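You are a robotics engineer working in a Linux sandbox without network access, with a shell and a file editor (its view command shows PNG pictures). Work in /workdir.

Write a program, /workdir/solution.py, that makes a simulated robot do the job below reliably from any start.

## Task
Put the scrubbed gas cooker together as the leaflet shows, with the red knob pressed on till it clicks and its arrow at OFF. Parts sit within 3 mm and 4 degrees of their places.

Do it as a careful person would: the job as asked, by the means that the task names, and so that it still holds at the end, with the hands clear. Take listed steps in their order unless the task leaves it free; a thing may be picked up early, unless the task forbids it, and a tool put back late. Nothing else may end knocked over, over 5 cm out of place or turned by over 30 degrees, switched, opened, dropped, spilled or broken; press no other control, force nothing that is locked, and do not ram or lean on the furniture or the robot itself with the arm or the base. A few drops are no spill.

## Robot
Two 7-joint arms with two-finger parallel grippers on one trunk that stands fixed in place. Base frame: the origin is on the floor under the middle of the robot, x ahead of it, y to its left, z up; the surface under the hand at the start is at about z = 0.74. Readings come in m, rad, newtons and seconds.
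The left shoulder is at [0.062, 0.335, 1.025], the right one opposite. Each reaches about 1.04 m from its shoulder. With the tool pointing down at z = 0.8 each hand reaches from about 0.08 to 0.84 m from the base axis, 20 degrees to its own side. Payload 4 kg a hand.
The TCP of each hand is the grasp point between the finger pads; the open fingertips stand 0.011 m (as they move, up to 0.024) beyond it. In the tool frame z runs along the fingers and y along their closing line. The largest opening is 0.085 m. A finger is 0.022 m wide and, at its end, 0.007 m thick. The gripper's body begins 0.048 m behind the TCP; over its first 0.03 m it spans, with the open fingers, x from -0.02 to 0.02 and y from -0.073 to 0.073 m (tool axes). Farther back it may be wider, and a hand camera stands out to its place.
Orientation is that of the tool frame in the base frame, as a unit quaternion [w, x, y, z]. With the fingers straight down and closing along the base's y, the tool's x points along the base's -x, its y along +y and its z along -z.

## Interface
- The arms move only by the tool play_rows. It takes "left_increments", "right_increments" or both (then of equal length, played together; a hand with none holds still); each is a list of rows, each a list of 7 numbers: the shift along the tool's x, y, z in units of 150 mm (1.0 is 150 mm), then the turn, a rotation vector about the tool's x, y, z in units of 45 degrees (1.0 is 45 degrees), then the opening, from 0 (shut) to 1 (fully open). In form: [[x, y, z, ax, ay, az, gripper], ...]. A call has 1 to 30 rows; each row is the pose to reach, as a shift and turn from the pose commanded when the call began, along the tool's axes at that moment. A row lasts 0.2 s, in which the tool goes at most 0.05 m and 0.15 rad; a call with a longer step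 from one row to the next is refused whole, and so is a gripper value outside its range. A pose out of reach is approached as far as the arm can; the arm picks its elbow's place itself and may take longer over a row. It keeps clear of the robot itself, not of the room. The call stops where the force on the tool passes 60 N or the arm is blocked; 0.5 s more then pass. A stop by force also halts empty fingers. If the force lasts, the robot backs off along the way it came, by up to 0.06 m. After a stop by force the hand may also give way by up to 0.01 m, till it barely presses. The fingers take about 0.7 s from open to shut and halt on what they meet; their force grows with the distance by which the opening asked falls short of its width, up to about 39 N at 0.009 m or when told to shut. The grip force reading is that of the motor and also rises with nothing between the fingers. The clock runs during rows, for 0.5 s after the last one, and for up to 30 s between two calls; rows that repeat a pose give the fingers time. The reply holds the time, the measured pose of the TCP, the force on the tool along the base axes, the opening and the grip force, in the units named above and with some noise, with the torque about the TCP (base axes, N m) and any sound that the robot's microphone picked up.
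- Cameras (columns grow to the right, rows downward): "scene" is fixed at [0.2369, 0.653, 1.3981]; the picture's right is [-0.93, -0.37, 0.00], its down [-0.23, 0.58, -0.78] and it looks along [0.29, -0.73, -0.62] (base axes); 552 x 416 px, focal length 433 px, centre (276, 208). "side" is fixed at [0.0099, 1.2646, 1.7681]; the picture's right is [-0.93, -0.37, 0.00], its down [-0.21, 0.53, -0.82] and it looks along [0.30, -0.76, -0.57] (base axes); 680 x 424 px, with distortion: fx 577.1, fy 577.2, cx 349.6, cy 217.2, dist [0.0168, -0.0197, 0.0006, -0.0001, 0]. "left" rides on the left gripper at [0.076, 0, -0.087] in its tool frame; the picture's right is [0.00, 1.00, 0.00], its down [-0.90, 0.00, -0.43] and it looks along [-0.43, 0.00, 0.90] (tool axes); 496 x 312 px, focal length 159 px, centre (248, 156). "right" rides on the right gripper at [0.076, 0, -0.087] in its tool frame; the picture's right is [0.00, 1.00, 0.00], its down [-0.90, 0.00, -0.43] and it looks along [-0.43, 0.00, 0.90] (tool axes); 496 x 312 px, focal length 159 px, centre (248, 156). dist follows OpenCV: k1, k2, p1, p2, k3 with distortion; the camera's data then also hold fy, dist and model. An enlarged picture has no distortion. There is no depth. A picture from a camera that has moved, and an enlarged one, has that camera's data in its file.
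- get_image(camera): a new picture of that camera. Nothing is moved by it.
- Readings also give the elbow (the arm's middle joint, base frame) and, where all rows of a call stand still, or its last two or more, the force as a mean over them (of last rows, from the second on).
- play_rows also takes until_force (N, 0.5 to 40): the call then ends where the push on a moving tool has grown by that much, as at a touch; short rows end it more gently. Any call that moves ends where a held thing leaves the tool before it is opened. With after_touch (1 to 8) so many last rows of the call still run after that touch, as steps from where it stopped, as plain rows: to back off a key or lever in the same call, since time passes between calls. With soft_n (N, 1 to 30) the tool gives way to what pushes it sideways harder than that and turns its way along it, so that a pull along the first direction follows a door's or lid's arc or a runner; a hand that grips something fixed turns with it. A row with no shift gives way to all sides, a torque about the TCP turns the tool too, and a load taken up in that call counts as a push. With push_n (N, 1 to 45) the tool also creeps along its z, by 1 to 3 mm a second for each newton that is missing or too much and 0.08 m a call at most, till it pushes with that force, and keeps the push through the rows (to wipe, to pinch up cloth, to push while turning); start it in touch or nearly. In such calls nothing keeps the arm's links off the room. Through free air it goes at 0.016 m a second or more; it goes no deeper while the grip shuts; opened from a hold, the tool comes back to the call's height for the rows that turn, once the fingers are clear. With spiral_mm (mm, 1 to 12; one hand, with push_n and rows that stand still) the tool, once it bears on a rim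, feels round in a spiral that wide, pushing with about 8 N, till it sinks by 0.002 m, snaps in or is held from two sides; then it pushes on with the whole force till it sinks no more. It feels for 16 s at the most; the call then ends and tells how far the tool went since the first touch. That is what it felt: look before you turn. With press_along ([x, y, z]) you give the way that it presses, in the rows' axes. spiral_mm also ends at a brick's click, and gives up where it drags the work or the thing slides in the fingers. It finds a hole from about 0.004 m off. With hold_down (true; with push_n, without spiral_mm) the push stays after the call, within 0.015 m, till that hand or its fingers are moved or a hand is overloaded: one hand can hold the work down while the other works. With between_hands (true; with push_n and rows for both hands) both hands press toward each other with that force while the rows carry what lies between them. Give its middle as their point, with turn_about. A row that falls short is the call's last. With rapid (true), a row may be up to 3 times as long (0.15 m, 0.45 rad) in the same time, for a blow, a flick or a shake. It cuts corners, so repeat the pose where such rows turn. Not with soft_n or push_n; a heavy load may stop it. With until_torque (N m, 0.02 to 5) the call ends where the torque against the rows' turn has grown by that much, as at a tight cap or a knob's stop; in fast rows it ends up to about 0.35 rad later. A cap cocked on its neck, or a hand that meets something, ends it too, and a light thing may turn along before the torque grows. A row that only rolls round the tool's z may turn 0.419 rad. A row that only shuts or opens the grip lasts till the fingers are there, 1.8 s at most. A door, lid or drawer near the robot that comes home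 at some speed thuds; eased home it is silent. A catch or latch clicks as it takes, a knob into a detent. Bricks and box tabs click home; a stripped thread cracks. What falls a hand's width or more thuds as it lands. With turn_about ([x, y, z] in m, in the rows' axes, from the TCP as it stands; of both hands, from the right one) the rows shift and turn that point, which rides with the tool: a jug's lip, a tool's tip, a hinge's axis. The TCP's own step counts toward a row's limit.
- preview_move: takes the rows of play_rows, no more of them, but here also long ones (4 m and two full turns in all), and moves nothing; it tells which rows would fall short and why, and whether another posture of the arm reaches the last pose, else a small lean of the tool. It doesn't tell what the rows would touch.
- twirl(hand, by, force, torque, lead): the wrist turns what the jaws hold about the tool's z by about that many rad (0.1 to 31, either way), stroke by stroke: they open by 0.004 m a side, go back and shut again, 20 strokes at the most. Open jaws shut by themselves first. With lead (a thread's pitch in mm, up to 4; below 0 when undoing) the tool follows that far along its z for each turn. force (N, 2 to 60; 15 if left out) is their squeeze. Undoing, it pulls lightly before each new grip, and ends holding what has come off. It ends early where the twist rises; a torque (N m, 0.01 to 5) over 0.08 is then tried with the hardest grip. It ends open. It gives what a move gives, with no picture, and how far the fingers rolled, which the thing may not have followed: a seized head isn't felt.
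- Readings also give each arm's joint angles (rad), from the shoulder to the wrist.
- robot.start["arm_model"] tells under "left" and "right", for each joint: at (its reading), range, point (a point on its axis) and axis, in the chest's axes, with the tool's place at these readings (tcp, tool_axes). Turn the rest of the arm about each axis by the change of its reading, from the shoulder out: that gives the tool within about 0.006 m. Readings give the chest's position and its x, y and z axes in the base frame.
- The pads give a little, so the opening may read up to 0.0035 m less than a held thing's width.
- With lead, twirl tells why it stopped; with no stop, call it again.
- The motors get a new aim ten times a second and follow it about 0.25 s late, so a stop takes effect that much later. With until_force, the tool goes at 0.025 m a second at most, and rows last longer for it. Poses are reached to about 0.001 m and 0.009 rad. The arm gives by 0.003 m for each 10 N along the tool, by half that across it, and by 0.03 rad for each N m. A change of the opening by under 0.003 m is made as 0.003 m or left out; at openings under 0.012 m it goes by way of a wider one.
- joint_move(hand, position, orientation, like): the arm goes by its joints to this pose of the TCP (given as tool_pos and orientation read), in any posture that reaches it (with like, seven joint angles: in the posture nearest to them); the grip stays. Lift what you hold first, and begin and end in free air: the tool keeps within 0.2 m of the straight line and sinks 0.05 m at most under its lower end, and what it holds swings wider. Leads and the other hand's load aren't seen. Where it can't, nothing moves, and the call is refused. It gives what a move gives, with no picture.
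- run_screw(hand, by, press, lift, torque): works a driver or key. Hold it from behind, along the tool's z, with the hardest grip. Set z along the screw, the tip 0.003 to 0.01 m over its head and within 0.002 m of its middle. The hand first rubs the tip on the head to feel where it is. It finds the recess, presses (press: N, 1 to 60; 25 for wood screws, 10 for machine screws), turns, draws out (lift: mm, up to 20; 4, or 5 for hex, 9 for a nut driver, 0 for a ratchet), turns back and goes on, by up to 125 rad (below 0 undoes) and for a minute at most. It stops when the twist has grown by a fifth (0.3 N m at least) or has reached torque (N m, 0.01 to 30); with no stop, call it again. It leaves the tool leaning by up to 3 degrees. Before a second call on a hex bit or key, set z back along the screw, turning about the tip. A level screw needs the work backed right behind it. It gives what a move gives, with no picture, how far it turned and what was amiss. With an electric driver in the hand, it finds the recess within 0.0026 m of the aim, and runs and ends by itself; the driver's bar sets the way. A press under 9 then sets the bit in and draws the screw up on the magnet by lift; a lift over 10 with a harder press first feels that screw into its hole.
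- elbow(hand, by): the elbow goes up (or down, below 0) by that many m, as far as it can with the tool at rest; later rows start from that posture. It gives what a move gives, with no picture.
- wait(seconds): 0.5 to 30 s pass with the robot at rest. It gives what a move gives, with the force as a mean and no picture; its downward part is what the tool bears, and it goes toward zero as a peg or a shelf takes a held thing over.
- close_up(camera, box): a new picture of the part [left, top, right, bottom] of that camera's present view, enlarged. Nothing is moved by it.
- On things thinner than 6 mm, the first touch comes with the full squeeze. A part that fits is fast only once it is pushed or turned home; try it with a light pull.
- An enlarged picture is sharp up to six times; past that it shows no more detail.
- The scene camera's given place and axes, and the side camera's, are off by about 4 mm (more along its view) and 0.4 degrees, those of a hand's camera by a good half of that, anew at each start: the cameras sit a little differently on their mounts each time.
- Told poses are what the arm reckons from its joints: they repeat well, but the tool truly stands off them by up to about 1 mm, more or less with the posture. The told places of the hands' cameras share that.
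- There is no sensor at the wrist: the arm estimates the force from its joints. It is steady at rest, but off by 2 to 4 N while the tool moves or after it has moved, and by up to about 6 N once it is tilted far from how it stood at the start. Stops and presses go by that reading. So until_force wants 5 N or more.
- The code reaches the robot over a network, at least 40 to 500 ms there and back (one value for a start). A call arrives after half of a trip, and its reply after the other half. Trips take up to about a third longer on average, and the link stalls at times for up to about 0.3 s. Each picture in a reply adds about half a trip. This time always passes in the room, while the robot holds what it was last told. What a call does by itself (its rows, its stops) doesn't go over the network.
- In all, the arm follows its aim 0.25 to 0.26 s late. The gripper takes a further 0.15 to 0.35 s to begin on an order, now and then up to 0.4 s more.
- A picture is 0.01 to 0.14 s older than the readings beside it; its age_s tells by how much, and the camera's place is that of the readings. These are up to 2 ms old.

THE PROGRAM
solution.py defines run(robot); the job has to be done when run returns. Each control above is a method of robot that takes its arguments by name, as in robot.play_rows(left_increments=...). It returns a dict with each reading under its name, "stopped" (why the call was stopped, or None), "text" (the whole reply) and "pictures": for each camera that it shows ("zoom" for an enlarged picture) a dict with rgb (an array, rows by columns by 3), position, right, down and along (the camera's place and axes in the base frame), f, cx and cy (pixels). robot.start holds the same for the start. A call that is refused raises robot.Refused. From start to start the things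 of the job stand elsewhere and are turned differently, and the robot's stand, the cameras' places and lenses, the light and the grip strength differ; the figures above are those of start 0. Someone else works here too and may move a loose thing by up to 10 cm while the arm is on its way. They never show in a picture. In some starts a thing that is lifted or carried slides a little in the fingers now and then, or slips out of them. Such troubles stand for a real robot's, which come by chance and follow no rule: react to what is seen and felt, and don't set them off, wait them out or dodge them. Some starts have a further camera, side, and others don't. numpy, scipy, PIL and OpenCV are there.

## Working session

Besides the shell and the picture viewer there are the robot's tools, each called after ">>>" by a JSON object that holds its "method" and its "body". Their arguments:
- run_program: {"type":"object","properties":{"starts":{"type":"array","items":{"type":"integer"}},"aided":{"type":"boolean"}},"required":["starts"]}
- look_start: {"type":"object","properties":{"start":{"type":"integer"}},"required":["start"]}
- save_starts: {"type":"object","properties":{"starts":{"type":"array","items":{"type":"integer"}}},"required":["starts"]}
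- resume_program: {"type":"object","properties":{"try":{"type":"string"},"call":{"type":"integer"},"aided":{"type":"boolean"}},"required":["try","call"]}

Start 0 reads:
time: 0.0
left_tool_pos: [0.4537, 0.072, 1.1234]
left_orientation: [0.0, 0.0, 1.0, -0.001]
left_wrist_force: [0.0, 0.0, 0.0]
left_ft_torque: [0.0, 0.0, 0.0]
left_width: 0.0851
left_finger_force: 0.1
left_joint angles: [0.412, 0.398, -0.276, 1.126, 0.105, 1.63, 2.48]
left_elbow: [0.2102, 0.27, 1.413]
right_tool_pos: [0.5102, -0.3612, 1.0401]
right_orientation: [0.001, 0.001, 1.0, -0.001]
right_wrist_force: [0.0, 0.0, 0.0]
right_ft_torque: [0.0, 0.0, 0.0]
right_width: 0.0851
right_finger_force: 0.1
right_joint angles: [0.625, 0.501, 1.121, 1.475, -0.452, 1.445, -2.641]
right_elbow: [0.2332, -0.2161, 1.391]
chest position: [-0.0, 0.0001, 1.0249]
chest axes: [[1.0, 0.0004, 0.0], [-0.0004, 1.0, 0.0], [0.0, 0.0, 1.0]]
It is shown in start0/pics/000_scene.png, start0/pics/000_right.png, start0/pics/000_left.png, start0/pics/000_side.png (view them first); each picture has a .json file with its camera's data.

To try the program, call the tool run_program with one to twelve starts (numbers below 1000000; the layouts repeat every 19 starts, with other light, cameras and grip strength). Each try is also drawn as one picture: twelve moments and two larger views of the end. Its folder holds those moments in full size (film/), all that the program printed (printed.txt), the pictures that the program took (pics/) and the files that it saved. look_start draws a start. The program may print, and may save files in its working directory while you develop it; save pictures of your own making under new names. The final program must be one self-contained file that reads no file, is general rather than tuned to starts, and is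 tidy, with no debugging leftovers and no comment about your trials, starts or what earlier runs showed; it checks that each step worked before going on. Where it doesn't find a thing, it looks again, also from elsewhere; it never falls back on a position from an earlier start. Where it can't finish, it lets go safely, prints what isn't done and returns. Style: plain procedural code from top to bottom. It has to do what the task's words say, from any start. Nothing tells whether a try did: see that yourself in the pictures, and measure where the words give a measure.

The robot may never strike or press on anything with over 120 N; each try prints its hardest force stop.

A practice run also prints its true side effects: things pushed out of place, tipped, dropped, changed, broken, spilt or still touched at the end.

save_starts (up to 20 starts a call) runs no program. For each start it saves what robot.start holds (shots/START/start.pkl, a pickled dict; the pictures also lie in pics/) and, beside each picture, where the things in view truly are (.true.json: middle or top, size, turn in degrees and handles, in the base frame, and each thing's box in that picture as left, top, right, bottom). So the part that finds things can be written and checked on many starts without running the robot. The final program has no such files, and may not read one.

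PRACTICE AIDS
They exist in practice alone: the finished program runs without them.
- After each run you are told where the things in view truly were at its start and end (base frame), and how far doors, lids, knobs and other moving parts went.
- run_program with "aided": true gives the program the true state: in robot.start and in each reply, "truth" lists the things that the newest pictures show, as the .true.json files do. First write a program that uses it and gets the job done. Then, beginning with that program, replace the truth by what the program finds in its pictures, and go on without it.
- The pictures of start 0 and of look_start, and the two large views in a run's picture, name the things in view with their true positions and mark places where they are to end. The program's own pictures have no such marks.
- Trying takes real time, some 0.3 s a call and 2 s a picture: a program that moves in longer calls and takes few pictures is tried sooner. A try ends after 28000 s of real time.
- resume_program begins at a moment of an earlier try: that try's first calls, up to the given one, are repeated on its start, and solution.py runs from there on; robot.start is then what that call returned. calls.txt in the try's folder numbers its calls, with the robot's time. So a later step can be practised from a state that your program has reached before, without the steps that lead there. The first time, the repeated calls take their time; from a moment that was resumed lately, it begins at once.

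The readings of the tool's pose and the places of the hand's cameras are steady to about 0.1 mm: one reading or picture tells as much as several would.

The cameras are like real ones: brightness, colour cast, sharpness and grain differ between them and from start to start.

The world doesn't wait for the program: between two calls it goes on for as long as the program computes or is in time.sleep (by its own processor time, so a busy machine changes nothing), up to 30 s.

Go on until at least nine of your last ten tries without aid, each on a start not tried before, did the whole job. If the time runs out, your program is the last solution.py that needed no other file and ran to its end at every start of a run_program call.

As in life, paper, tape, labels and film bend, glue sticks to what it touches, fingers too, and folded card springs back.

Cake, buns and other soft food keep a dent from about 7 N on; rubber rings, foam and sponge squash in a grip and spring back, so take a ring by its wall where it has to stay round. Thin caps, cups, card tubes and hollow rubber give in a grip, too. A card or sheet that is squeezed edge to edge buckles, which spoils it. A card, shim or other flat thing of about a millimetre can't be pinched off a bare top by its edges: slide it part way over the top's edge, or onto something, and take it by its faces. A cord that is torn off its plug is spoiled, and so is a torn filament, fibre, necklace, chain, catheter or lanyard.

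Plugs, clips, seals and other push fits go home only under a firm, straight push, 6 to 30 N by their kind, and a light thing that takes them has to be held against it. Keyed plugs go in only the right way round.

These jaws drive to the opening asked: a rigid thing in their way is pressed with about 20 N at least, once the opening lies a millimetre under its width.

```bash
cd /workdir; ls -laR . | head -50; for f in start0/pics/*.json; do echo $f; cat $f; echo; done; nproc; free -g; python3 -c "import cv2, numpy, scipy; print(cv2.__version__, numpy.__version__, scipy.__version__)"
```

```text
.:
total 16
drwxr-xr-x  4 agent agent 4096 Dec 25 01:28 .
drwxr-xr-x 22 root  root  4096 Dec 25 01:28 ..
drwxr-xr-x  2 agent agent 4096 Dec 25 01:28 pics
drwxr-xr-x  3 agent agent 4096 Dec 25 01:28 start0

./pics:
total 8
drwxr-xr-x 2 agent agent 4096 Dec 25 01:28 .
drwxr-xr-x 4 agent agent 4096 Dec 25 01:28 ..

./start0:
total 12
drwxr-xr-x 3 agent agent 4096 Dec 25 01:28 .
drwxr-xr-x 4 agent agent 4096 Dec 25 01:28 ..
drwxr-xr-x 2 agent agent 4096 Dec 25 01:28 pics

./start0/pics:
total 1232
drwxr-xr-x 2 agent agent   4096 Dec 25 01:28 .
drwxr-xr-x 3 agent agent   4096 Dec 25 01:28 ..
-rw-r--r-- 1 agent agent    193 Jan  1  1970 000_left.json
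-rw-r--r-- 1 agent agent 234072 Jan  1  1970 000_left.png
-rw-r--r-- 1 agent agent    196 Jan  1  1970 000_right.json
-rw-r--r-- 1 agent agent 232066 Jan  1  1970 000_right.png
-rw-r--r-- 1 agent agent    197 Jan  1  1970 000_scene.json
-rw-r--r-- 1 agent agent 350003 Jan  1  1970 000_scene.png
-rw-r--r-- 1 agent agent    277 Jan  1  1970 000_side.json
-rw-r--r-- 1 agent agent 412287 Jan  1  1970 000_side.png
start0/pics/000_left.json
{"position": [0.3783, 0.0714, 1.2115], "right": [-0.0, 1.0, -0.0012], "down": [0.9026, 0.0005, 0.4305], "along": [0.4305, -0.001, -0.9026], "f": 159.0, "cx": 248.0, "cy": 156.0, "age_s": 0.093}
start0/pics/000_right.json
{"position": [0.4347, -0.3602, 1.1273], "right": [0.002, 1.0, 0.0001], "down": [0.9021, -0.0018, 0.4316], "along": [0.4316, -0.0008, -0.9021], "f": 159.0, "cx": 248.0, "cy": 156.0, "age_s": 0.108}
start0/pics/000_scene.json
{"position": [0.2369, 0.653, 1.3981], "right": [-0.9309, -0.3653, 0.0], "down": [-0.2282, 0.5817, -0.7807], "along": [0.2852, -0.7268, -0.6249], "f": 433.0, "cx": 276.0, "cy": 208.0, "age_s": 0.09}
start0/pics/000_side.json
{"position": [0.0099, 1.2646, 1.7681], "right": [-0.9298, -0.3682, 0.0], "down": [-0.2105, 0.5317, -0.8204], "along": [0.302, -0.7627, -0.5718], "f": 577.1, "cx": 349.6, "cy": 217.2, "fy": 577.2, "dist": [0.0168, -0.0197, 0.0006, -0.0001, 0], "model": "radial", "age_s": 0.115}
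2
               total        used        free      shared  buff/cache   available
Mem:               3           0           3           0           0           3
Swap:              0           0           0
4.12.0 2.3.5 1.16.1
```

View /workdir/start0/pics/000_scene.png

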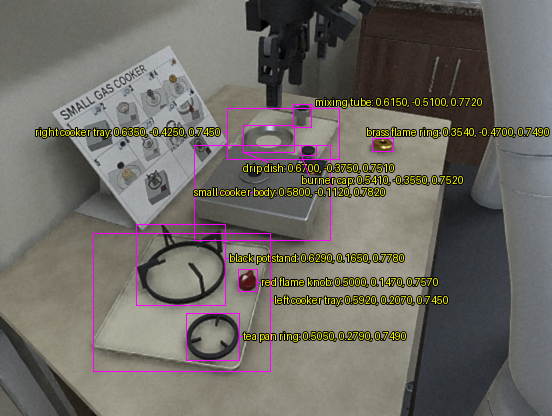

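View /workdir/start0/pics/000_right.png

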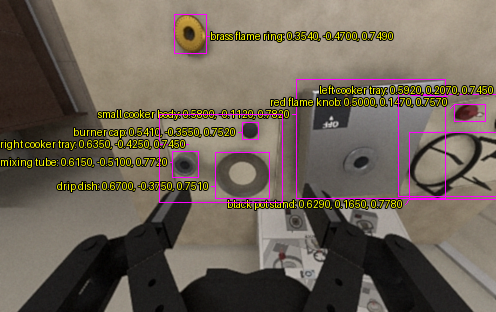

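View /workdir/start0/pics/000_left.png

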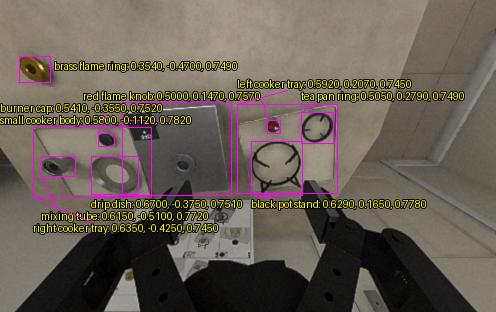

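View /workdir/start0/pics/000_side.png

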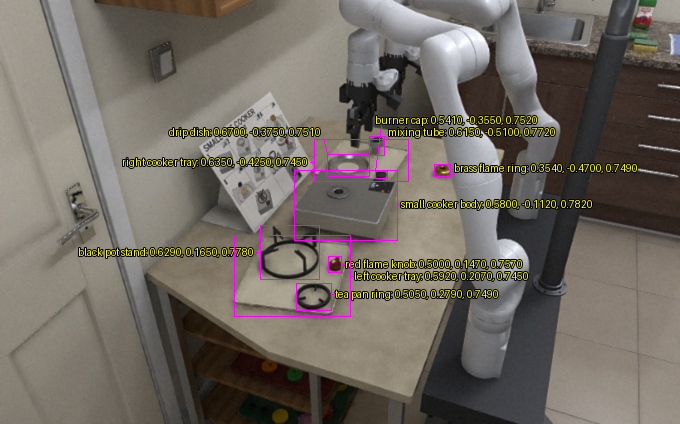

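>>> {"method": "save_starts", "body": {"starts": [0,1,2,3,4,5,6,7,8,9,10,11,12,13,14,15,16,17,18]}}

```text
shots/0: start.pkl, pics/000_scene.true.json, pics/000_right.true.json, pics/000_left.true.json, pics/000_side.true.json
shots/1: start.pkl, pics/000_scene.true.json, pics/000_right.true.json, pics/000_left.true.json, pics/000_side.true.json
shots/2: start.pkl, pics/000_scene.true.json, pics/000_right.true.json, pics/000_left.true.json, pics/000_side.true.json
shots/3: start.pkl, pics/000_scene.true.json, pics/000_right.true.json, pics/000_left.true.json, pics/000_side.true.json
shots/4: start.pkl, pics/000_scene.true.json, pics/000_right.true.json, pics/000_left.true.json, pics/000_side.true.json
shots/5: start.pkl, pics/000_scene.true.json, pics/000_right.true.json, pics/000_left.true.json, pics/000_side.true.json
shots/6: start.pkl, pics/000_scene.true.json, pics/000_right.true.json, pics/000_left.true.json, pics/000_side.true.json
shots/7: start.pkl, pics/000_scene.true.json, pics/000_right.true.json, pics/000_left.true.json, pics/000_side.true.json
shots/8: start.pkl, pics/000_scene.true.json, pics/000_right.true.json, pics/000_left.true.json, pics/000_side.true.json
shots/9: start.pkl, pics/000_scene.true.json, pics/000_right.true.json, pics/000_left.true.json, pics/000_side.true.json
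shots/10: start.pkl, pics/000_scene.true.json, pics/000_right.true.json, pics/000_left.true.json, pics/000_side.true.json
shots/11: start.pkl, pics/000_scene.true.json, pics/000_right.true.json, pics/000_left.true.json, pics/000_side.true.json
shots/12: start.pkl, pics/000_scene.true.json, pics/000_right.true.json, pics/000_left.true.json, pics/000_side.true.json
shots/13: start.pkl, pics/000_scene.true.json, pics/000_right.true.json, pics/000_left.true.json, pics/000_side.true.json
shots/14: start.pkl, pics/000_scene.true.json, pics/000_right.true.json, pics/000_left.true.json, pics/000_side.true.json
shots/15: start.pkl, pics/000_scene.true.json, pics/000_right.true.json, pics/000_left.true.json, pics/000_side.true.json
shots/16: start.pkl, pics/000_scene.true.json, pics/000_right.true.json, pics/000_left.true.json, pics/000_side.true.json
shots/17: start.pkl, pics/000_scene.true.json, pics/000_right.true.json, pics/000_left.true.json, pics/000_side.true.json
shots/18: start.pkl, pics/000_scene.true.json, pics/000_right.true.json, pics/000_left.true.json, pics/000_side.true.json
```

```bash
cd /workdir; cat > solution.py <<'EOF'
import numpy as np, pickle
from PIL import Image
def run(robot):
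    print({k:v for k,v in robot.start.items() if k not in ('pictures',)})
    for i,(cam,box) in enumerate([('scene',[45,40,235,230]),('scene',[50,45,145,140]),('scene',[120,45,215,140]),('scene',[70,110,165,205]),('scene',[140,100,235,195]),('scene',[190,130,340,245]),('scene',[130,215,270,370]),('scene',[230,95,400,175])]):
        r=robot.close_up(camera=cam,box=box)
        print(r['text'])
        p=r['pictures']['zoom']
        print({k:v for k,v in p.items() if k!='rgb'}, p['rgb'].shape)
        Image.fromarray(p['rgb']).save(f'z{i}.png')
EOF
```

```text
(no output)
```

>>> {"method": "run_program", "body": {"starts": [0], "aided": true}}

```text
start 0: the program ran to its end; ended at 4 s after 8 calls; force stops 0; side effects: none; picture: runs/002_start0/film.png
truly, at the start (base frame, m): small cooker body middle [0.58, -0.112, 0.782], turned -86.0 degrees; drip dish middle [0.67, -0.375, 0.751], turned -90.0 degrees; mixing tube middle [0.615, -0.51, 0.772], turned -90.0 degrees; brass flame ring middle [0.354, -0.47, 0.749], turned -149.0 degrees; burner cap middle [0.541, -0.355, 0.752], turned -90.0 degrees; black pot stand middle [0.629, 0.165, 0.778], turned -78.0 degrees; tea pan ring middle [0.505, 0.279, 0.749], turned -78.0 degrees; red flame knob middle [0.5, 0.147, 0.757], turned -8.0 degrees; right cooker tray middle [0.635, -0.425, 0.745], turned -90.0 degrees; left cooker tray middle [0.592, 0.207, 0.745], turned -78.0 degrees
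truly, at the end (base frame, m): small cooker body middle [0.58, -0.112, 0.782], turned -86.0 degrees; drip dish middle [0.67, -0.375, 0.751], turned -90.0 degrees; mixing tube middle [0.615, -0.51, 0.772], turned -90.0 degrees; brass flame ring middle [0.354, -0.47, 0.749], turned -149.0 degrees; burner cap middle [0.541, -0.355, 0.752], turned -90.0 degrees; black pot stand middle [0.629, 0.165, 0.778], turned -78.0 degrees; tea pan ring middle [0.505, 0.279, 0.749], turned -78.0 degrees; red flame knob middle [0.5, 0.147, 0.757], turned -8.0 degrees; right cooker tray middle [0.635, -0.425, 0.745], turned -90.0 degrees; left cooker tray middle [0.592, 0.207, 0.745], turned -78.0 degrees
lse, False, False], 'tcp': [0.51, -0.3614, 0.0151], 'tool_axes': [[-1.0, 0.0019, -0.0023], [0.0019, 1.0, -0.001], [0.0023, -0.001, -1.0]]}}}
2.19 times; it has an f, cx and cy of its own
{'position': array([0.2369, 0.653 , 1.3981]), 'right': array([-0.9309, -0.3653,  0.    ]), 'down': array([-0.2282,  0.5817, -0.7807]), 'along': array([ 0.2852, -0.7268, -0.6249]), 'f': 948.0, 'cx': 573.8, 'cy': 367.8, 'age_s': 0.103} (416, 552, 3)
4.38 times; it has an f, cx and cy of its own
{'position': array([0.2369, 0.653 , 1.3981]), 'right': array([-0.9309, -0.3653,  0.    ]), 'down': array([-0.2282,  0.5817, -0.7807]), 'along': array([ 0.2852, -0.7268, -0.6249]), 'f': 1895.9, 'cx': 1057.6, 'cy': 713.8, 'age_s': 0.11} (416, 552, 3)
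4.38 times; it has an f, cx and cy of its own
{'position': array([0.2369, 0.653 , 1.3981]), 'right': array([-0.9309, -0.3653,  0.    ]), 'down': array([-0.2282,  0.5817, -0.7807]), 'along': array([ 0.2852, -0.7268, -0.6249]), 'f': 1895.9, 'cx': 751.1, 'cy': 713.8, 'age_s': 0.104} (416, 552, 3)
4.38 times; it has an f, cx and cy of its own
{'position': array([0.2369, 0.653 , 1.3981]), 'right': array([-0.9309, -0.3653,  0.    ]), 'down': array([-0.2282,  0.5817, -0.7807]), 'along': array([ 0.2852, -0.7268, -0.6249]), 'f': 1895.9, 'cx': 970.1, 'cy': 429.1, 'age_s': 0.088} (416, 552, 3)
4.38 times; it has an f, cx and cy of its own
{'position': array([0.2369, 0.653 , 1.3981]), 'right': array([-0.9309, -0.3653,  0.    ]), 'down': array([-0.2282,  0.5817, -0.7807]), 'along': array([ 0.2852, -0.7268, -0.6249]), 'f': 1895.9, 'cx': 663.5, 'cy': 472.9, 'age_s': 0.095} (416, 552, 3)
3.62 times; it has an f, cx and cy of its own
{'position': array([0.2369, 0.653 , 1.3981]), 'right': array([-0.9309, -0.3653,  0.    ]), 'down': array([-0.2282,  0.5817, -0.7807]), 'along': array([ 0.2852, -0.7268, -0.6249]), 'f': 1566.2, 'cx': 315.8, 'cy': 282.2, 'age_s': 0.102} (416, 552, 3)
2.68 times; it has an f, cx and cy of its own
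{'position': array([0.2369, 0.653 , 1.3981]), 'right': array([-0.9309, -0.3653,  0.    ]), 'down': array([-0.2282,  0.5817, -0.7807]), 'along': array([ 0.2852, -0.7268, -0.6249]), 'f': 1162.0, 'cx': 480.0, 'cy': -18.8, 'age_s': 0.095} (416, 552, 3)
3.25 times; it has an f, cx and cy of its own
{'position': array([0.2369, 0.653 , 1.3981]), 'right': array([-0.9309, -0.3653,  0.    ]), 'down': array([-0.2282,  0.5817, -0.7807]), 'along': array([ 0.2852, -0.7268, -0.6249]), 'f': 1405.8, 'cx': 149.4, 'cy': 445.0, 'age_s': 0.089} (416, 552, 3)
```

```bash
cd /workdir; ls -R runs | head -60; head -c 7000 runs/002_start0/printed.txt; echo; cat shots/0/pics/000_scene.true.json
```

```text
runs:
002_start0

runs/002_start0:
calls.txt
film
film.png
pics
printed.txt
solution.py
z0.png
z1.png
z2.png
z3.png
z4.png
z5.png
z6.png
z7.png

runs/002_start0/film:
00_0s.png
01_0s.png
02_0s.png
03_0s.png
04_0s.png
05_0s.png
06_4s.png
07_4s.png
08_4s.png
09_4s.png
10_4s.png
11_4s.png

runs/002_start0/pics:
000_left.json
000_left.png
000_right.json
000_right.png
000_scene.json
000_scene.png
000_side.json
000_side.png
001_zoom.json
001_zoom.png
002_zoom.json
002_zoom.png
003_zoom.json
003_zoom.png
004_zoom.json
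004_zoom.png
005_zoom.json
005_zoom.png
006_zoom.json
006_zoom.png
007_zoom.json
007_zoom.png
008_zoom.json
008_zoom.png
{'stopped': None, 'text': 'time: 0.0\nleft_tool_pos: [0.4537, 0.072, 1.1234]\nleft_orientation: [0.0, 0.0, 1.0, -0.001]\nleft_wrist_force: [0.0, 0.0, 0.0]\nleft_ft_torque: [0.0, 0.0, 0.0]\nleft_width: 0.0851\nleft_finger_force: 0.1\nleft_joint angles: [0.412, 0.398, -0.276, 1.126, 0.105, 1.63, 2.48]\nleft_elbow: [0.2102, 0.27, 1.413]\nright_tool_pos: [0.5102, -0.3612, 1.0401]\nright_orientation: [0.001, 0.001, 1.0, -0.001]\nright_wrist_force: [0.0, 0.0, 0.0]\nright_ft_torque: [0.0, 0.0, 0.0]\nright_width: 0.0851\nright_finger_force: 0.1\nright_joint angles: [0.625, 0.501, 1.121, 1.475, -0.452, 1.445, -2.641]\nright_elbow: [0.2332, -0.2161, 1.391]\nchest position: [-0.0, 0.0001, 1.0249]\nchest axes: [[1.0, 0.0004, 0.0], [-0.0004, 1.0, 0.0], [0.0, 0.0, 1.0]]', 'time': 0.0, 'left_tool_pos': [0.4537, 0.072, 1.1234], 'left_orientation': [0.0, 0.0, 1.0, -0.001], 'left_wrist_force': [0.0, 0.0, 0.0], 'left_ft_torque': [0.0, 0.0, 0.0], 'left_width': 0.0851, 'left_finger_force': 0.1, 'left_joint angles': [0.412, 0.398, -0.276, 1.126, 0.105, 1.63, 2.48], 'left_elbow': [0.2102, 0.27, 1.413], 'right_tool_pos': [0.5102, -0.3612, 1.0401], 'right_orientation': [0.001, 0.001, 1.0, -0.001], 'right_wrist_force': [0.0, 0.0, 0.0], 'right_ft_torque': [0.0, 0.0, 0.0], 'right_width': 0.0851, 'right_finger_force': 0.1, 'right_joint angles': [0.625, 0.501, 1.121, 1.475, -0.452, 1.445, -2.641], 'right_elbow': [0.2332, -0.2161, 1.391], 'chest position': [-0.0, 0.0001, 1.0249], 'chest axes': [[1.0, 0.0004, 0.0], [-0.0004, 1.0, 0.0], [0.0, 0.0, 1.0]], 'truth': [{'name': 'small cooker body', 'centre': [0.58, -0.112, 0.782], 'size': [0.24, 0.283, 0.084], 'yaw': -86.0, 'tilt': 0, 'foot_top_z':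 [0.74, 0.824]}, {'name': 'drip dish', 'centre': [0.67, -0.375, 0.751], 'size': [0.148, 0.148, 0.014], 'yaw': -90.0, 'tilt': 0, 'foot_top_z': [0.744, 0.758]}, {'name': 'mixing tube', 'centre': [0.615, -0.51, 0.772], 'size': [0.056, 0.056, 0.057], 'yaw': -90.0, 'tilt': 0, 'foot_top_z': [0.744, 0.801]}, {'name': 'brass flame ring', 'centre': [0.354, -0.47, 0.749], 'size': [0.058, 0.058, 0.019], 'yaw': -149.0, 'tilt': 0, 'foot_top_z': [0.74, 0.759]}, {'name': 'burner cap', 'centre': [0.541, -0.355, 0.752], 'size': [0.04, 0.04, 0.017], 'yaw': -90.0, 'tilt': 0, 'foot_top_z': [0.744, 0.761]}, {'name': 'black pot stand', 'centre': [0.629, 0.165, 0.778], 'size': [0.162, 0.162, 0.068], 'yaw': -78.0, 'tilt': 0, 'foot_top_z': [0.744, 0.812]}, {'name': 'tea pan ring', 'centre': [0.505, 0.279, 0.749], 'size': [0.09, 0.09, 0.01], 'yaw': -78.0, 'tilt': 0, 'foot_top_z': [0.744, 0.754]}, {'name': 'red flame knob', 'centre': [0.5, 0.147, 0.757], 'size': [0.036, 0.035, 0.026], 'yaw': -8.0, 'tilt': 0, 'foot_top_z': [0.744, 0.77]}, {'name': 'right cooker tray', 'centre': [0.635, -0.425, 0.745], 'size': [0.29, 0.26, 0.011], 'yaw': -90.0, 'tilt': 0, 'foot_top_z': [0.74, 0.751]}, {'name': 'left cooker tray', 'centre': [0.592, 0.207, 0.745], 'size': [0.29, 0.26, 0.011], 'yaw': -78.0, 'tilt': 0, 'foot_top_z': [0.74, 0.751]}], 'arm_model': {'left': {'at': [0.41242, 0.39846, -0.27646, 1.12521, 0.10507, 1.62944, 2.48029], 'range': [[-3.05433, 3.05433], [-2.19911, 2.19911], [-3.05433, 3.05433], [0.03491, 2.53073], [-3.05433, 3.05433], [-2.04204, 2.04204], [-3.05433, 3.05433]], 'point': [[0.06, 0.33, -0.1284], [0.0622, 0.3349, 0.0], [0.1395, 0.3081, 0.1939], [0.2103, 0.2704, 0.3885], [0.3705, 0.1376, 0.4018], [0.4539, 0.0725, 0.4082], [0.4539, 0.072, 0.2407]], 'axis': [[0.0, 0.0, -1.0], [0.4008, 0.9162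, 0.0], [0.3554, -0.1555, 0.9217], [0.616, 0.7806, -0.1059], [0.7875, -0.6133, 0.0604], [0.6145, 0.7889, -0.0012], [0.0007, -0.002, -1.0]], 'slides': [False, False, False, False, False, False, False], 'tcp': [0.454, 0.0717, 0.0987], 'tool_axes': [[-1.0, 0.0004, -0.0007], [0.0004, 1.0, -0.002], [0.0007, -0.002, -1.0]]}, 'right': {'at': [0.62448, 0.50126, 1.12137, 1.47463, -0.45152, 1.44426, -2.64016], 'range': [[-3.05433, 3.05433], [-2.19911, 2.19911], [-3.05433, 3.05433], [0.03491, 2.53073], [-3.05433, 3.05433], [-2.04204, 2.04204], [-3.05433, 3.05433]], 'point': [[0.06, -0.33, -0.1284], [0.0631, -0.3344, 0.0], [0.1489, -0.2804, 0.1845], [0.2334, -0.2161, 0.3662], [0.417, -0.3107, 0.3377], [0.5092, -0.3612, 0.3246], [0.5097, -0.3612, 0.1571]], 'axis': [[0.0, 0.0, 1.0], [-0.5847, 0.8113, 0.0], [-0.3899, -0.281, -0.877], [0.3868, 0.8143, -0.4329], [-0.8693, 0.4786, 0.1236], [0.4823, 0.876, 0.0002], [-0.0023, 0.001, 1.0]], 'slides': [False, False, False, False, False, False, False], 'tcp': [0.51, -0.3614, 0.0151], 'tool_axes': [[-1.0, 0.0019, -0.0023], [0.0019, 1.0, -0.001], [0.0023, -0.001, -1.0]]}}}
2.19 times; it has an f, cx and cy of its own
{'position': array([0.2369, 0.653 , 1.3981]), 'right': array([-0.9309, -0.3653,  0.    ]), 'down': array([-0.2282,  0.5817, -0.7807]), 'along': array([ 0.2852, -0.7268, -0.6249]), 'f': 948.0, 'cx': 573.8, 'cy': 367.8, 'age_s': 0.103} (416, 552, 3)
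4.38 times; it has an f, cx and cy of its own
{'position': array([0.2369, 0.653 , 1.3981]), 'right': array([-0.9309, -0.3653,  0.    ]), 'down': array([-0.2282,  0.5817, -0.7807]), 'along': array([ 0.2852, -0.7268, -0.6249]), 'f': 1895.9, 'cx': 1057.6, 'cy': 713.8, 'age_s': 0.11} (416, 552, 3)
4.38 times; it has an f, cx and cy of its own
{'position': array([0.2369, 0.653 , 1.3981]), 'right': array([-0.9309, -0.3653,  0.    ]), 'down': array([-0.2282,  0.5817, -0.7807]), 'along': array([ 0.2852, -0.7268, -0.6249]), 'f': 1895.9, 'cx': 751.1, 'cy': 713.8, 'age_s': 0.104} (416, 552, 3)
4.38 times; it has an f, cx and cy of its own
{'position': array([0.2369, 0.653 , 1.3981]), 'right': array([-0.9309, -0.3653,  0.    ]), 'down': array([-0.2282,  0.5817, -0.7807]), 'along': array([ 0.2852, -0.7268, -0.6249]), 'f': 1895.9, 'cx': 970.1, 'cy': 429.1, 'age_s': 0.088} (416, 552, 3)
4.38 times; it has an f, cx and cy of its own
{'position': array([0.2369, 0.653 , 1.3981]), 'right': array([-0.9309, -0.3653,  0.    ]), 'down': array([-0.2282,  0.5817, -0.7807]), 'along': array([ 0.2852, -0.7268, -0.6249]), 'f': 1895.9, 'cx': 663.5, 'cy': 472.9, 'age_s': 0.095} (416, 552, 3)
3.62 times; it has an f, cx and cy of its own
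{'position': array([0.2369, 0.653 , 1.3981]), 'right': array([-0.9309, -0.3653,  0.    ]), 'down': array([-0.2282,  0.5817, -0.7807]), 'along': array([ 0.2852, -0.7268, -0.6249]), 'f': 1566.2, 'cx': 315.8, 'cy': 282.2, 'age_s': 0.102} (416, 552, 3)
2.68 times; it has an f, cx and cy of its own
{'position': array([0.2369, 0.653 , 1.3981]), 'right': array([-0.9309, -0.3653,  0.    ]), 'down': array([-0.2282,  0.5817, -0.7807]), 'along': array([ 0.2852, -0.7268, -0.6249]), 'f': 1162.0, 'cx': 480.0, 'cy': -18.8, 'age_s': 0.095} (416, 552, 3)
3.25 times; it has an f, cx and cy of its own
{'position': array([0.2369, 0.653 , 1.3981]), 'right': array([-0.9309, -0.3653,  0.    ]), 'down': array([-0.2282,  0.5817, -0.7807]), 'along': array([ 0.2852, -0.7268, -0.6249]), 'f': 1405.8, 'cx': 149.4, 'cy': 445.0, 'age_s': 0.089} (416, 552, 3)

{"time_s": 0.0, "things": [{"name": "small cooker body", "centre": [0.58, -0.112, 0.782], "size": [0.24, 0.283, 0.084], "yaw": -86.0, "tilt": 0, "foot_top_z": [0.74, 0.824], "box": [194, 145, 330, 240]}, {"name": "drip dish", "centre": [0.67, -0.375, 0.751], "size": [0.148, 0.148, 0.014], "yaw": -90.0, "tilt": 0, "foot_top_z": [0.744, 0.758], "box": [243, 125, 294, 152]}, {"name": "mixing tube", "centre": [0.615, -0.51, 0.772], "size": [0.056, 0.056, 0.057], "yaw": -90.0, "tilt": 0, "foot_top_z": [0.744, 0.801], "box": [293, 104, 311, 127]}, {"name": "brass flame ring", "centre": [0.354, -0.47, 0.749], "size": [0.058, 0.058, 0.019], "yaw": -149.0, "tilt": 0, "foot_top_z": [0.74, 0.759], "box": [372, 138, 393, 151]}, {"name": "burner cap", "centre": [0.541, -0.355, 0.752], "size": [0.04, 0.04, 0.017], "yaw": -90.0, "tilt": 0, "foot_top_z": [0.744, 0.761], "box": [301, 145, 316, 155]}, {"name": "black pot stand", "centre": [0.629, 0.165, 0.778], "size":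 [0.162, 0.162, 0.068], "yaw": -78.0, "tilt": 0, "foot_top_z": [0.744, 0.812], "box": [136, 224, 225, 305]}, {"name": "tea pan ring", "centre": [0.505, 0.279, 0.749], "size": [0.09, 0.09, 0.01], "yaw": -78.0, "tilt": 0, "foot_top_z": [0.744, 0.754], "box": [186, 313, 239, 360]}, {"name": "red flame knob", "centre": [0.5, 0.147, 0.757], "size": [0.036, 0.035, 0.026], "yaw": -8.0, "tilt": 0, "foot_top_z": [0.744, 0.77], "box": [238, 269, 257, 291]}, {"name": "right cooker tray", "centre": [0.635, -0.425, 0.745], "size": [0.29, 0.26, 0.011], "yaw": -90.0, "tilt": 0, "foot_top_z": [0.74, 0.751], "box": [227, 108, 339, 159]}, {"name": "left cooker tray", "centre": [0.592, 0.207, 0.745], "size": [0.29, 0.26, 0.011], "yaw": -78.0, "tilt": 0, "foot_top_z": [0.74, 0.751], "box": [93, 233, 270, 371]}]}
```

View /workdir/runs/002_start0/z0.png

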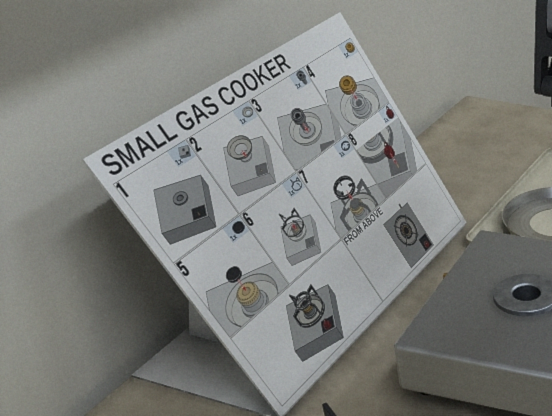

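View /workdir/runs/002_start0/z5.png

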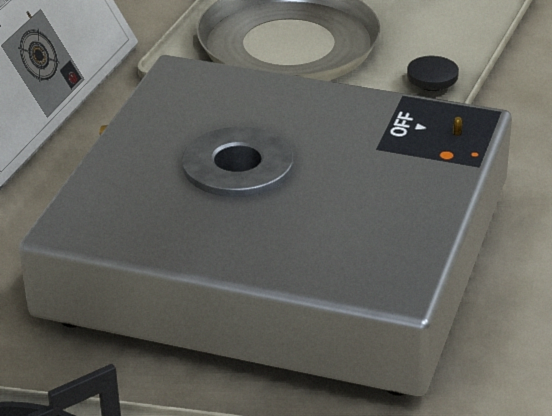

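View /workdir/runs/002_start0/z6.png

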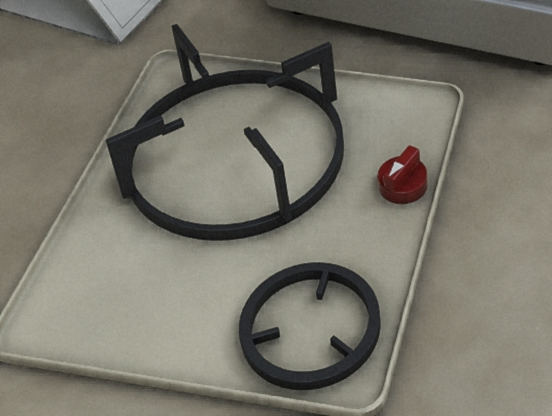

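View /workdir/runs/002_start0/z7.png

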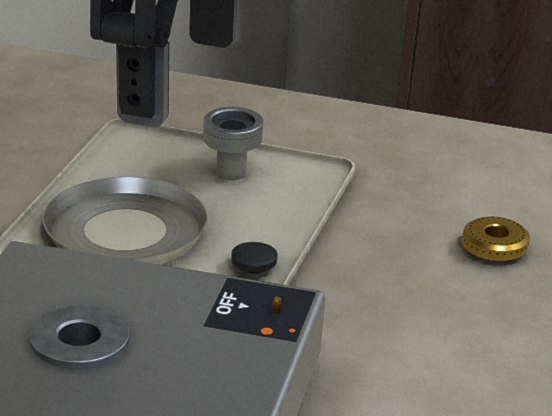

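```bash
cd /workdir; mkdir -p dev; cat > dev/survey.py <<'EOF'
import pickle, json, numpy as np, cv2
ims=[];iml=[]
for s in range(19):
    d=pickle.load(open(f'shots/{s}/start.pkl','rb'))
    T={}
    for c in d['pictures']:
        for t in json.load(open(f'shots/{s}/pics/000_{c}.true.json'))['things']: T[t['name']]=t
    print(s, list(d['pictures']), 'L',d['left_tool_pos'],'R',d['right_tool_pos'], d['chest position'], np.round(d['pictures']['scene']['position'],2), d['pictures']['scene']['rgb'].shape, d['pictures']['left']['rgb'].shape, d['pictures']['left']['f'])
    print('   ',' | '.join(f"{n.split()[-2][:5]+n.split()[-1][:4]} {t['centre'][0]:.2f},{t['centre'][1]:.2f},{t['foot_top_z'][0]:.3f} {t['yaw']:.0f}" + (f" T{t['tilt']}" if t['tilt'] else '') for n,t in T.items()))
    ims.append(cv2.resize(d['pictures']['scene']['rgb'],(414,312),interpolation=cv2.INTER_AREA))
ims.append(ims[0]*0)
M=np.vstack([np.hstack(ims[i*4:i*4+4]) for i in range(5)])
cv2.imwrite('dev/m.png',M[:,:,::-1])
EOF
python3 dev/survey.py
```

```text
0 ['scene', 'right', 'left', 'side'] L [0.4537, 0.072, 1.1234] R [0.5102, -0.3612, 1.0401] [-0.0, 0.0001, 1.0249] [0.24 0.65 1.4 ] (416, 552, 3) (312, 496, 3) 159.0
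    cookebody 0.58,-0.11,0.740 -86 | dripdish 0.67,-0.38,0.744 -90 | mixintube 0.61,-0.51,0.744 -90 | flamering 0.35,-0.47,0.740 -149 | burnecap 0.54,-0.35,0.744 -90 | potstan 0.63,0.17,0.744 -78 | panring 0.51,0.28,0.744 -78 | flameknob 0.50,0.15,0.744 -8 | cooketray 0.64,-0.42,0.740 -90 | cooketray 0.59,0.21,0.740 -78
1 ['scene', 'right', 'left', 'side'] L [0.4337, 0.1528, 1.1044] R [0.467, -0.2781, 1.0204] [-0.0, -0.0001, 1.0249] [0.06 0.88 1.71] (416, 552, 3) (312, 496, 3) 159.0
    cookebody 0.65,-0.03,0.740 -86 | dripdish 0.72,-0.28,0.744 -90 | mixintube 0.67,-0.41,0.744 -90 | flamering 0.42,-0.30,0.740 -34 | burnecap 0.59,-0.26,0.744 -90 | potstan 0.67,0.25,0.744 -96 | panring 0.59,0.39,0.744 -96 | flameknob 0.54,0.27,0.744 -26 | cooketray 0.69,-0.33,0.740 -90 | cooketray 0.65,0.30,0.740 -96
2 ['scene', 'right', 'left', 'side'] L [0.4011, 0.2247, 1.1135] R [0.5278, -0.1275, 1.0159] [0.0001, -0.0001, 1.0248] [0.16 1.09 1.66] (416, 552, 3) (312, 496, 3) 159.0
    cookebody 0.65,0.09,0.740 -87 | dripdish 0.71,-0.19,0.744 -91 | mixintube 0.66,-0.32,0.744 -91 | flamering 0.39,-0.22,0.740 103 | burnecap 0.58,-0.17,0.744 -91 | potstan 0.69,0.38,0.744 -89 | panring 0.59,0.51,0.744 -89 | flameknob 0.56,0.38,0.744 -19 | cooketray 0.68,-0.24,0.740 -91
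3 ['scene', 'right', 'left', 'side'] L [0.4072, 0.2144, 1.0953] R [0.5162, -0.17, 1.0233] [0.0001, 0.0, 1.0246] [0.42 0.79 1.47] (416, 552, 3) (312, 496, 3) 159.0
    cookebody 0.69,0.04,0.740 -94 | dripdish 0.77,-0.23,0.744 -90 | mixintube 0.71,-0.36,0.744 -90 | flamering 0.54,-0.22,0.740 -85 | burnecap 0.64,-0.20,0.744 -90 | potstan 0.74,0.32,0.744 -80 | panring 0.62,0.44,0.744 -80 | flameknob 0.61,0.31,0.744 -10 | cooketray 0.73,-0.28,0.740 -90
4 ['scene', 'right', 'left', 'side'] L [0.4257, 0.1739, 1.1091] R [0.4438, -0.1209, 1.0639] [-0.0001, 0.0001, 1.0248] [0.12 0.66 1.49] (416, 552, 3) (312, 496, 3) 159.0
    cookebody 0.69,0.08,0.740 -88 | dripdish 0.76,-0.17,0.744 -89 | mixintube 0.70,-0.31,0.744 -89 | flamering 0.48,-0.23,0.740 -36 | burnecap 0.63,-0.15,0.744 -89 | potstan 0.72,0.35,0.744 -97 | panring 0.64,0.50,0.744 -97 | flameknob 0.59,0.38,0.744 -27 | cooketray 0.72,-0.22,0.740 -89
5 ['scene', 'right', 'left', 'side'] L [0.4528, 0.0787, 1.0902] R [0.4619, -0.2863, 1.078] [-0.0001, 0.0001, 1.0248] [0.27 0.82 1.81] (416, 552, 3) (312, 496, 3) 159.0
    cookebody 0.63,-0.07,0.740 -91 | dripdish 0.72,-0.33,0.744 -90 | mixintube 0.67,-0.46,0.744 -90 | flamering 0.49,-0.35,0.740 144 | burnecap 0.59,-0.30,0.744 -90 | potstan 0.68,0.20,0.744 -75 | panring 0.55,0.31,0.744 -75 | flameknob 0.55,0.18,0.744 -5 | cooketray 0.69,-0.38,0.740 -90 | cooketray 0.64,0.24,0.740 -75
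6 ['scene', 'right', 'left', 'side'] L [0.5363, 0.0903, 1.0173] R [0.3915, -0.2417, 1.1117] [-0.0002, -0.0, 1.0248] [ 0.44 -0.96  1.82] (416, 552, 3) (312, 496, 3) 159.0
    cookebody 0.65,-0.06,0.740 -95 | dripdish 0.72,-0.33,0.744 -90 | mixintube 0.67,-0.46,0.744 -90 | flamering 0.38,-0.38,0.740 124 | burnecap 0.59,-0.30,0.744 -90 | potstan 0.67,0.21,0.744 -101 | panring 0.60,0.36,0.744 -101 | flameknob 0.55,0.24,0.744 -31 | cooketray 0.65,0.26,0.740 -101 | cookeleaf 0.93,0.03,0.740 -90
7 ['scene', 'right', 'left', 'side'] L [0.4468, 0.1078, 1.0886] R [0.411, -0.2067, 1.0944] [-0.0001, 0.0001, 1.0248] [ 0.42 -0.51  1.7 ] (416, 552, 3) (312, 496, 3) 159.0
    cookebody 0.71,-0.04,0.740 -93 | dripdish 0.77,-0.28,0.744 -90 | mixintube 0.71,-0.41,0.744 -90 | flamering 0.53,-0.34,0.740 136 | burnecap 0.64,-0.26,0.744 -90 | potstan 0.72,0.29,0.744 -81 | panring 0.60,0.41,0.744 -81 | flameknob 0.59,0.28,0.744 -11
8 ['scene', 'right', 'left', 'side'] L [0.4493, 0.0982, 1.0476] R [0.4888, -0.2376, 1.0552] [0.0001, -0.0, 1.0249] [0.28 0.67 1.47] (416, 552, 3) (312, 496, 3) 159.0
    cookebody 0.69,-0.02,0.740 -92 | dripdish 0.77,-0.28,0.744 -90 | mixintube 0.71,-0.41,0.744 -90 | flamering 0.53,-0.35,0.740 43 | burnecap 0.64,-0.26,0.744 -90 | potstan 0.73,0.26,0.744 -75 | panring 0.61,0.36,0.744 -75 | flameknob 0.61,0.23,0.744 -5 | cooketray 0.73,-0.33,0.740 -90 | cooketray 0.70,0.30,0.740 -75
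9 ['scene', 'right', 'left', 'side'] L [0.4403, 0.133, 1.0554] R [0.4753, -0.264, 1.0297] [0.0, -0.0, 1.0248] [0.38 0.71 1.52] (416, 552, 3) (312, 496, 3) 159.0
    cookebody 0.65,-0.04,0.740 -89 | dripdish 0.70,-0.27,0.744 -90 | mixintube 0.65,-0.41,0.744 -90 | flamering 0.57,-0.35,0.744 -90 | burnecap 0.57,-0.25,0.744 -90 | potstan 0.69,0.27,0.744 -88 | panring 0.58,0.41,0.744 -88 | flameknob 0.56,0.28,0.744 -18 | cooketray 0.67,-0.32,0.740 -90 | cooketray 0.66,0.32,0.740 -88
10 ['scene', 'right', 'left', 'side'] L [0.4353, 0.1483, 1.1212] R [0.4572, -0.2942, 1.0377] [-0.0, 0.0001, 1.0247] [0.59 0.64 1.57] (416, 552, 3) (312, 496, 3) 159.0
    cookebody 0.61,-0.03,0.740 -87 | dripdish 0.66,-0.29,0.744 -91 | mixintube 0.61,-0.42,0.744 -91 | flamering 0.44,-0.29,0.740 -4 | burnecap 0.53,-0.27,0.744 -91 | potstan 0.64,0.22,0.744 -88 | panring 0.53,0.35,0.744 -88 | flameknob 0.51,0.23,0.744 -18 | cooketray 0.63,-0.34,0.740 -91 | cooketray 0.61,0.27,0.740 -88
11 ['scene', 'right', 'left', 'side'] L [0.4494, 0.097, 1.0837] R [0.5107, -0.364, 1.0219] [0.0002, 0.0001, 1.0249] [-0.06  1.16  1.9 ] (416, 552, 3) (312, 496, 3) 159.0
    cookebody 0.63,-0.07,0.740 -92 | dripdish 0.71,-0.32,0.744 -87 | mixintube 0.66,-0.46,0.744 -87 | flamering 0.58,-0.48,0.744 -18 T1 | burnecap 0.58,-0.31,0.744 -87 | potstan 0.69,0.20,0.744 -84 | panring 0.58,0.33,0.744 -84 | flameknob 0.56,0.20,0.744 -14 | cooketray 0.67,-0.37,0.740 -87 | cooketray 0.66,0.25,0.740 -84
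12 ['scene', 'right', 'left', 'side'] L [0.4393, 0.1351, 1.06] R [0.4746, -0.2642, 1.0256] [0.0002, -0.0, 1.0249] [0.37 0.72 1.57] (416, 552, 3) (312, 496, 3) 159.0
    cookebody 0.63,0.03,0.740 -99 | dripdish 0.72,-0.23,0.744 -90 | mixintube 0.67,-0.36,0.744 -90 | flamering 0.59,-0.28,0.744 -105 | burnecap 0.59,-0.20,0.744 -90 | potstan 0.70,0.33,0.744 -85 | panring 0.59,0.46,0.744 -85 | flameknob 0.57,0.33,0.744 -15 | cooketray 0.69,-0.28,0.740 -90
13 ['scene', 'right', 'left', 'side'] L [0.4553, 0.0635, 1.1185] R [0.4664, -0.2776, 1.0294] [-0.0002, -0.0, 1.0246] [0.14 0.61 1.41] (416, 552, 3) (312, 496, 3) 159.0
    cookebody 0.62,-0.08,0.740 -94 | dripdish 0.72,-0.33,0.744 -90 | mixintube 0.67,-0.46,0.744 -90 | flamering 0.50,-0.40,0.740 -102 | burnecap 0.59,-0.30,0.744 -90 | potstan 0.68,0.21,0.744 -76 | panring 0.55,0.31,0.744 -76 | flameknob 0.55,0.18,0.744 -6 | cooketray 0.69,-0.38,0.740 -90
14 ['scene', 'right', 'left', 'side'] L [0.4243, 0.1775, 1.085] R [0.4719, -0.2704, 1.0883] [-0.0002, -0.0001, 1.0249] [0.63 0.69 1.58] (416, 552, 3) (312, 496, 3) 159.0
    cookebody 0.66,-0.02,0.740 -90 | dripdish 0.72,-0.28,0.744 -90 | mixintube 0.67,-0.41,0.744 -90 | flamering 0.50,-0.38,0.740 -17 | burnecap 0.59,-0.26,0.744 -90 | potstan 0.69,0.28,0.744 -81 | panring 0.57,0.40,0.744 -81 | flameknob 0.56,0.27,0.744 -11 | cooketray 0.69,-0.33,0.740 -90 | cooketray 0.66,0.33,0.740 -81
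15 ['scene', 'right', 'left', 'side'] L [0.416, 0.1974, 1.0936] R [0.5004, -0.2114, 1.0477] [-0.0001, -0.0, 1.0247] [0.46 0.74 1.55] (416, 552, 3) (312, 496, 3) 159.0
    cookebody 0.58,0.03,0.740 -84 | dripdish 0.67,-0.23,0.744 -90 | mixintube 0.61,-0.36,0.744 -90 | flamering 0.40,-0.23,0.740 85 | burnecap 0.54,-0.20,0.744 -90 | potstan 0.64,0.31,0.744 -88 | panring 0.54,0.44,0.744 -88 | flameknob 0.51,0.31,0.744 -18 | cooketray 0.64,-0.28,0.740 -90 | cooketray 0.61,0.35,0.740 -88
16 ['scene', 'right', 'left', 'side'] L [0.4351, 0.1472, 1.1213] R [0.4431, -0.3143, 1.0656] [-0.0001, 0.0001, 1.0248] [ 0.46 -0.68  1.64] (416, 552, 3) (312, 496, 3) 159.0
    cookebody 0.70,-0.06,0.740 -88 | dripdish 0.76,-0.33,0.744 -92 | mixintube 0.70,-0.46,0.744 -92 | flamering 0.61,-0.49,0.743 63 T2 | burnecap 0.63,-0.30,0.744 -92 | potstan 0.75,0.19,0.744 -93 | panring 0.66,0.33,0.744 -93 | flameknob 0.62,0.20,0.744 -23 | cooketray 0.72,-0.38,0.740 -92
17 ['scene', 'right', 'left', 'side'] L [0.4479, 0.1031, 1.0739] R [0.464, -0.2834, 1.0446] [0.0, -0.0003, 1.0249] [0.47 0.56 1.6 ] (416, 552, 3) (312, 496, 3) 159.0
    cookebody 0.71,-0.09,0.740 87 | dripdish 0.82,-0.33,0.744 -90 | mixintube 0.77,-0.46,0.744 -90 | flamering 0.60,-0.41,0.740 -58 | burnecap 0.69,-0.30,0.744 -90 | potstan 0.80,0.20,0.744 -88 | panring 0.70,0.34,0.744 -88 | flameknob 0.67,0.21,0.744 -18
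18 ['scene', 'right', 'left', 'side'] L [0.4286, 0.1664, 1.079] R [0.4856, -0.2431, 1.0533] [-0.0001, 0.0, 1.0248] [0.31 0.72 1.44] (416, 552, 3) (312, 496, 3) 159.0
    cookebody 0.65,-0.02,0.740 -100 | dripdish 0.72,-0.28,0.744 -90 | mixintube 0.67,-0.41,0.744 -90 | flamering 0.50,-0.28,0.740 -146 | burnecap 0.59,-0.26,0.744 -90 | potstan 0.69,0.25,0.744 -88 | panring 0.59,0.38,0.744 -88 | flameknob 0.56,0.25,0.744 -18 | cooketray 0.69,-0.33,0.740 -90 | cooketray 0.66,0.30,0.740 -88
```

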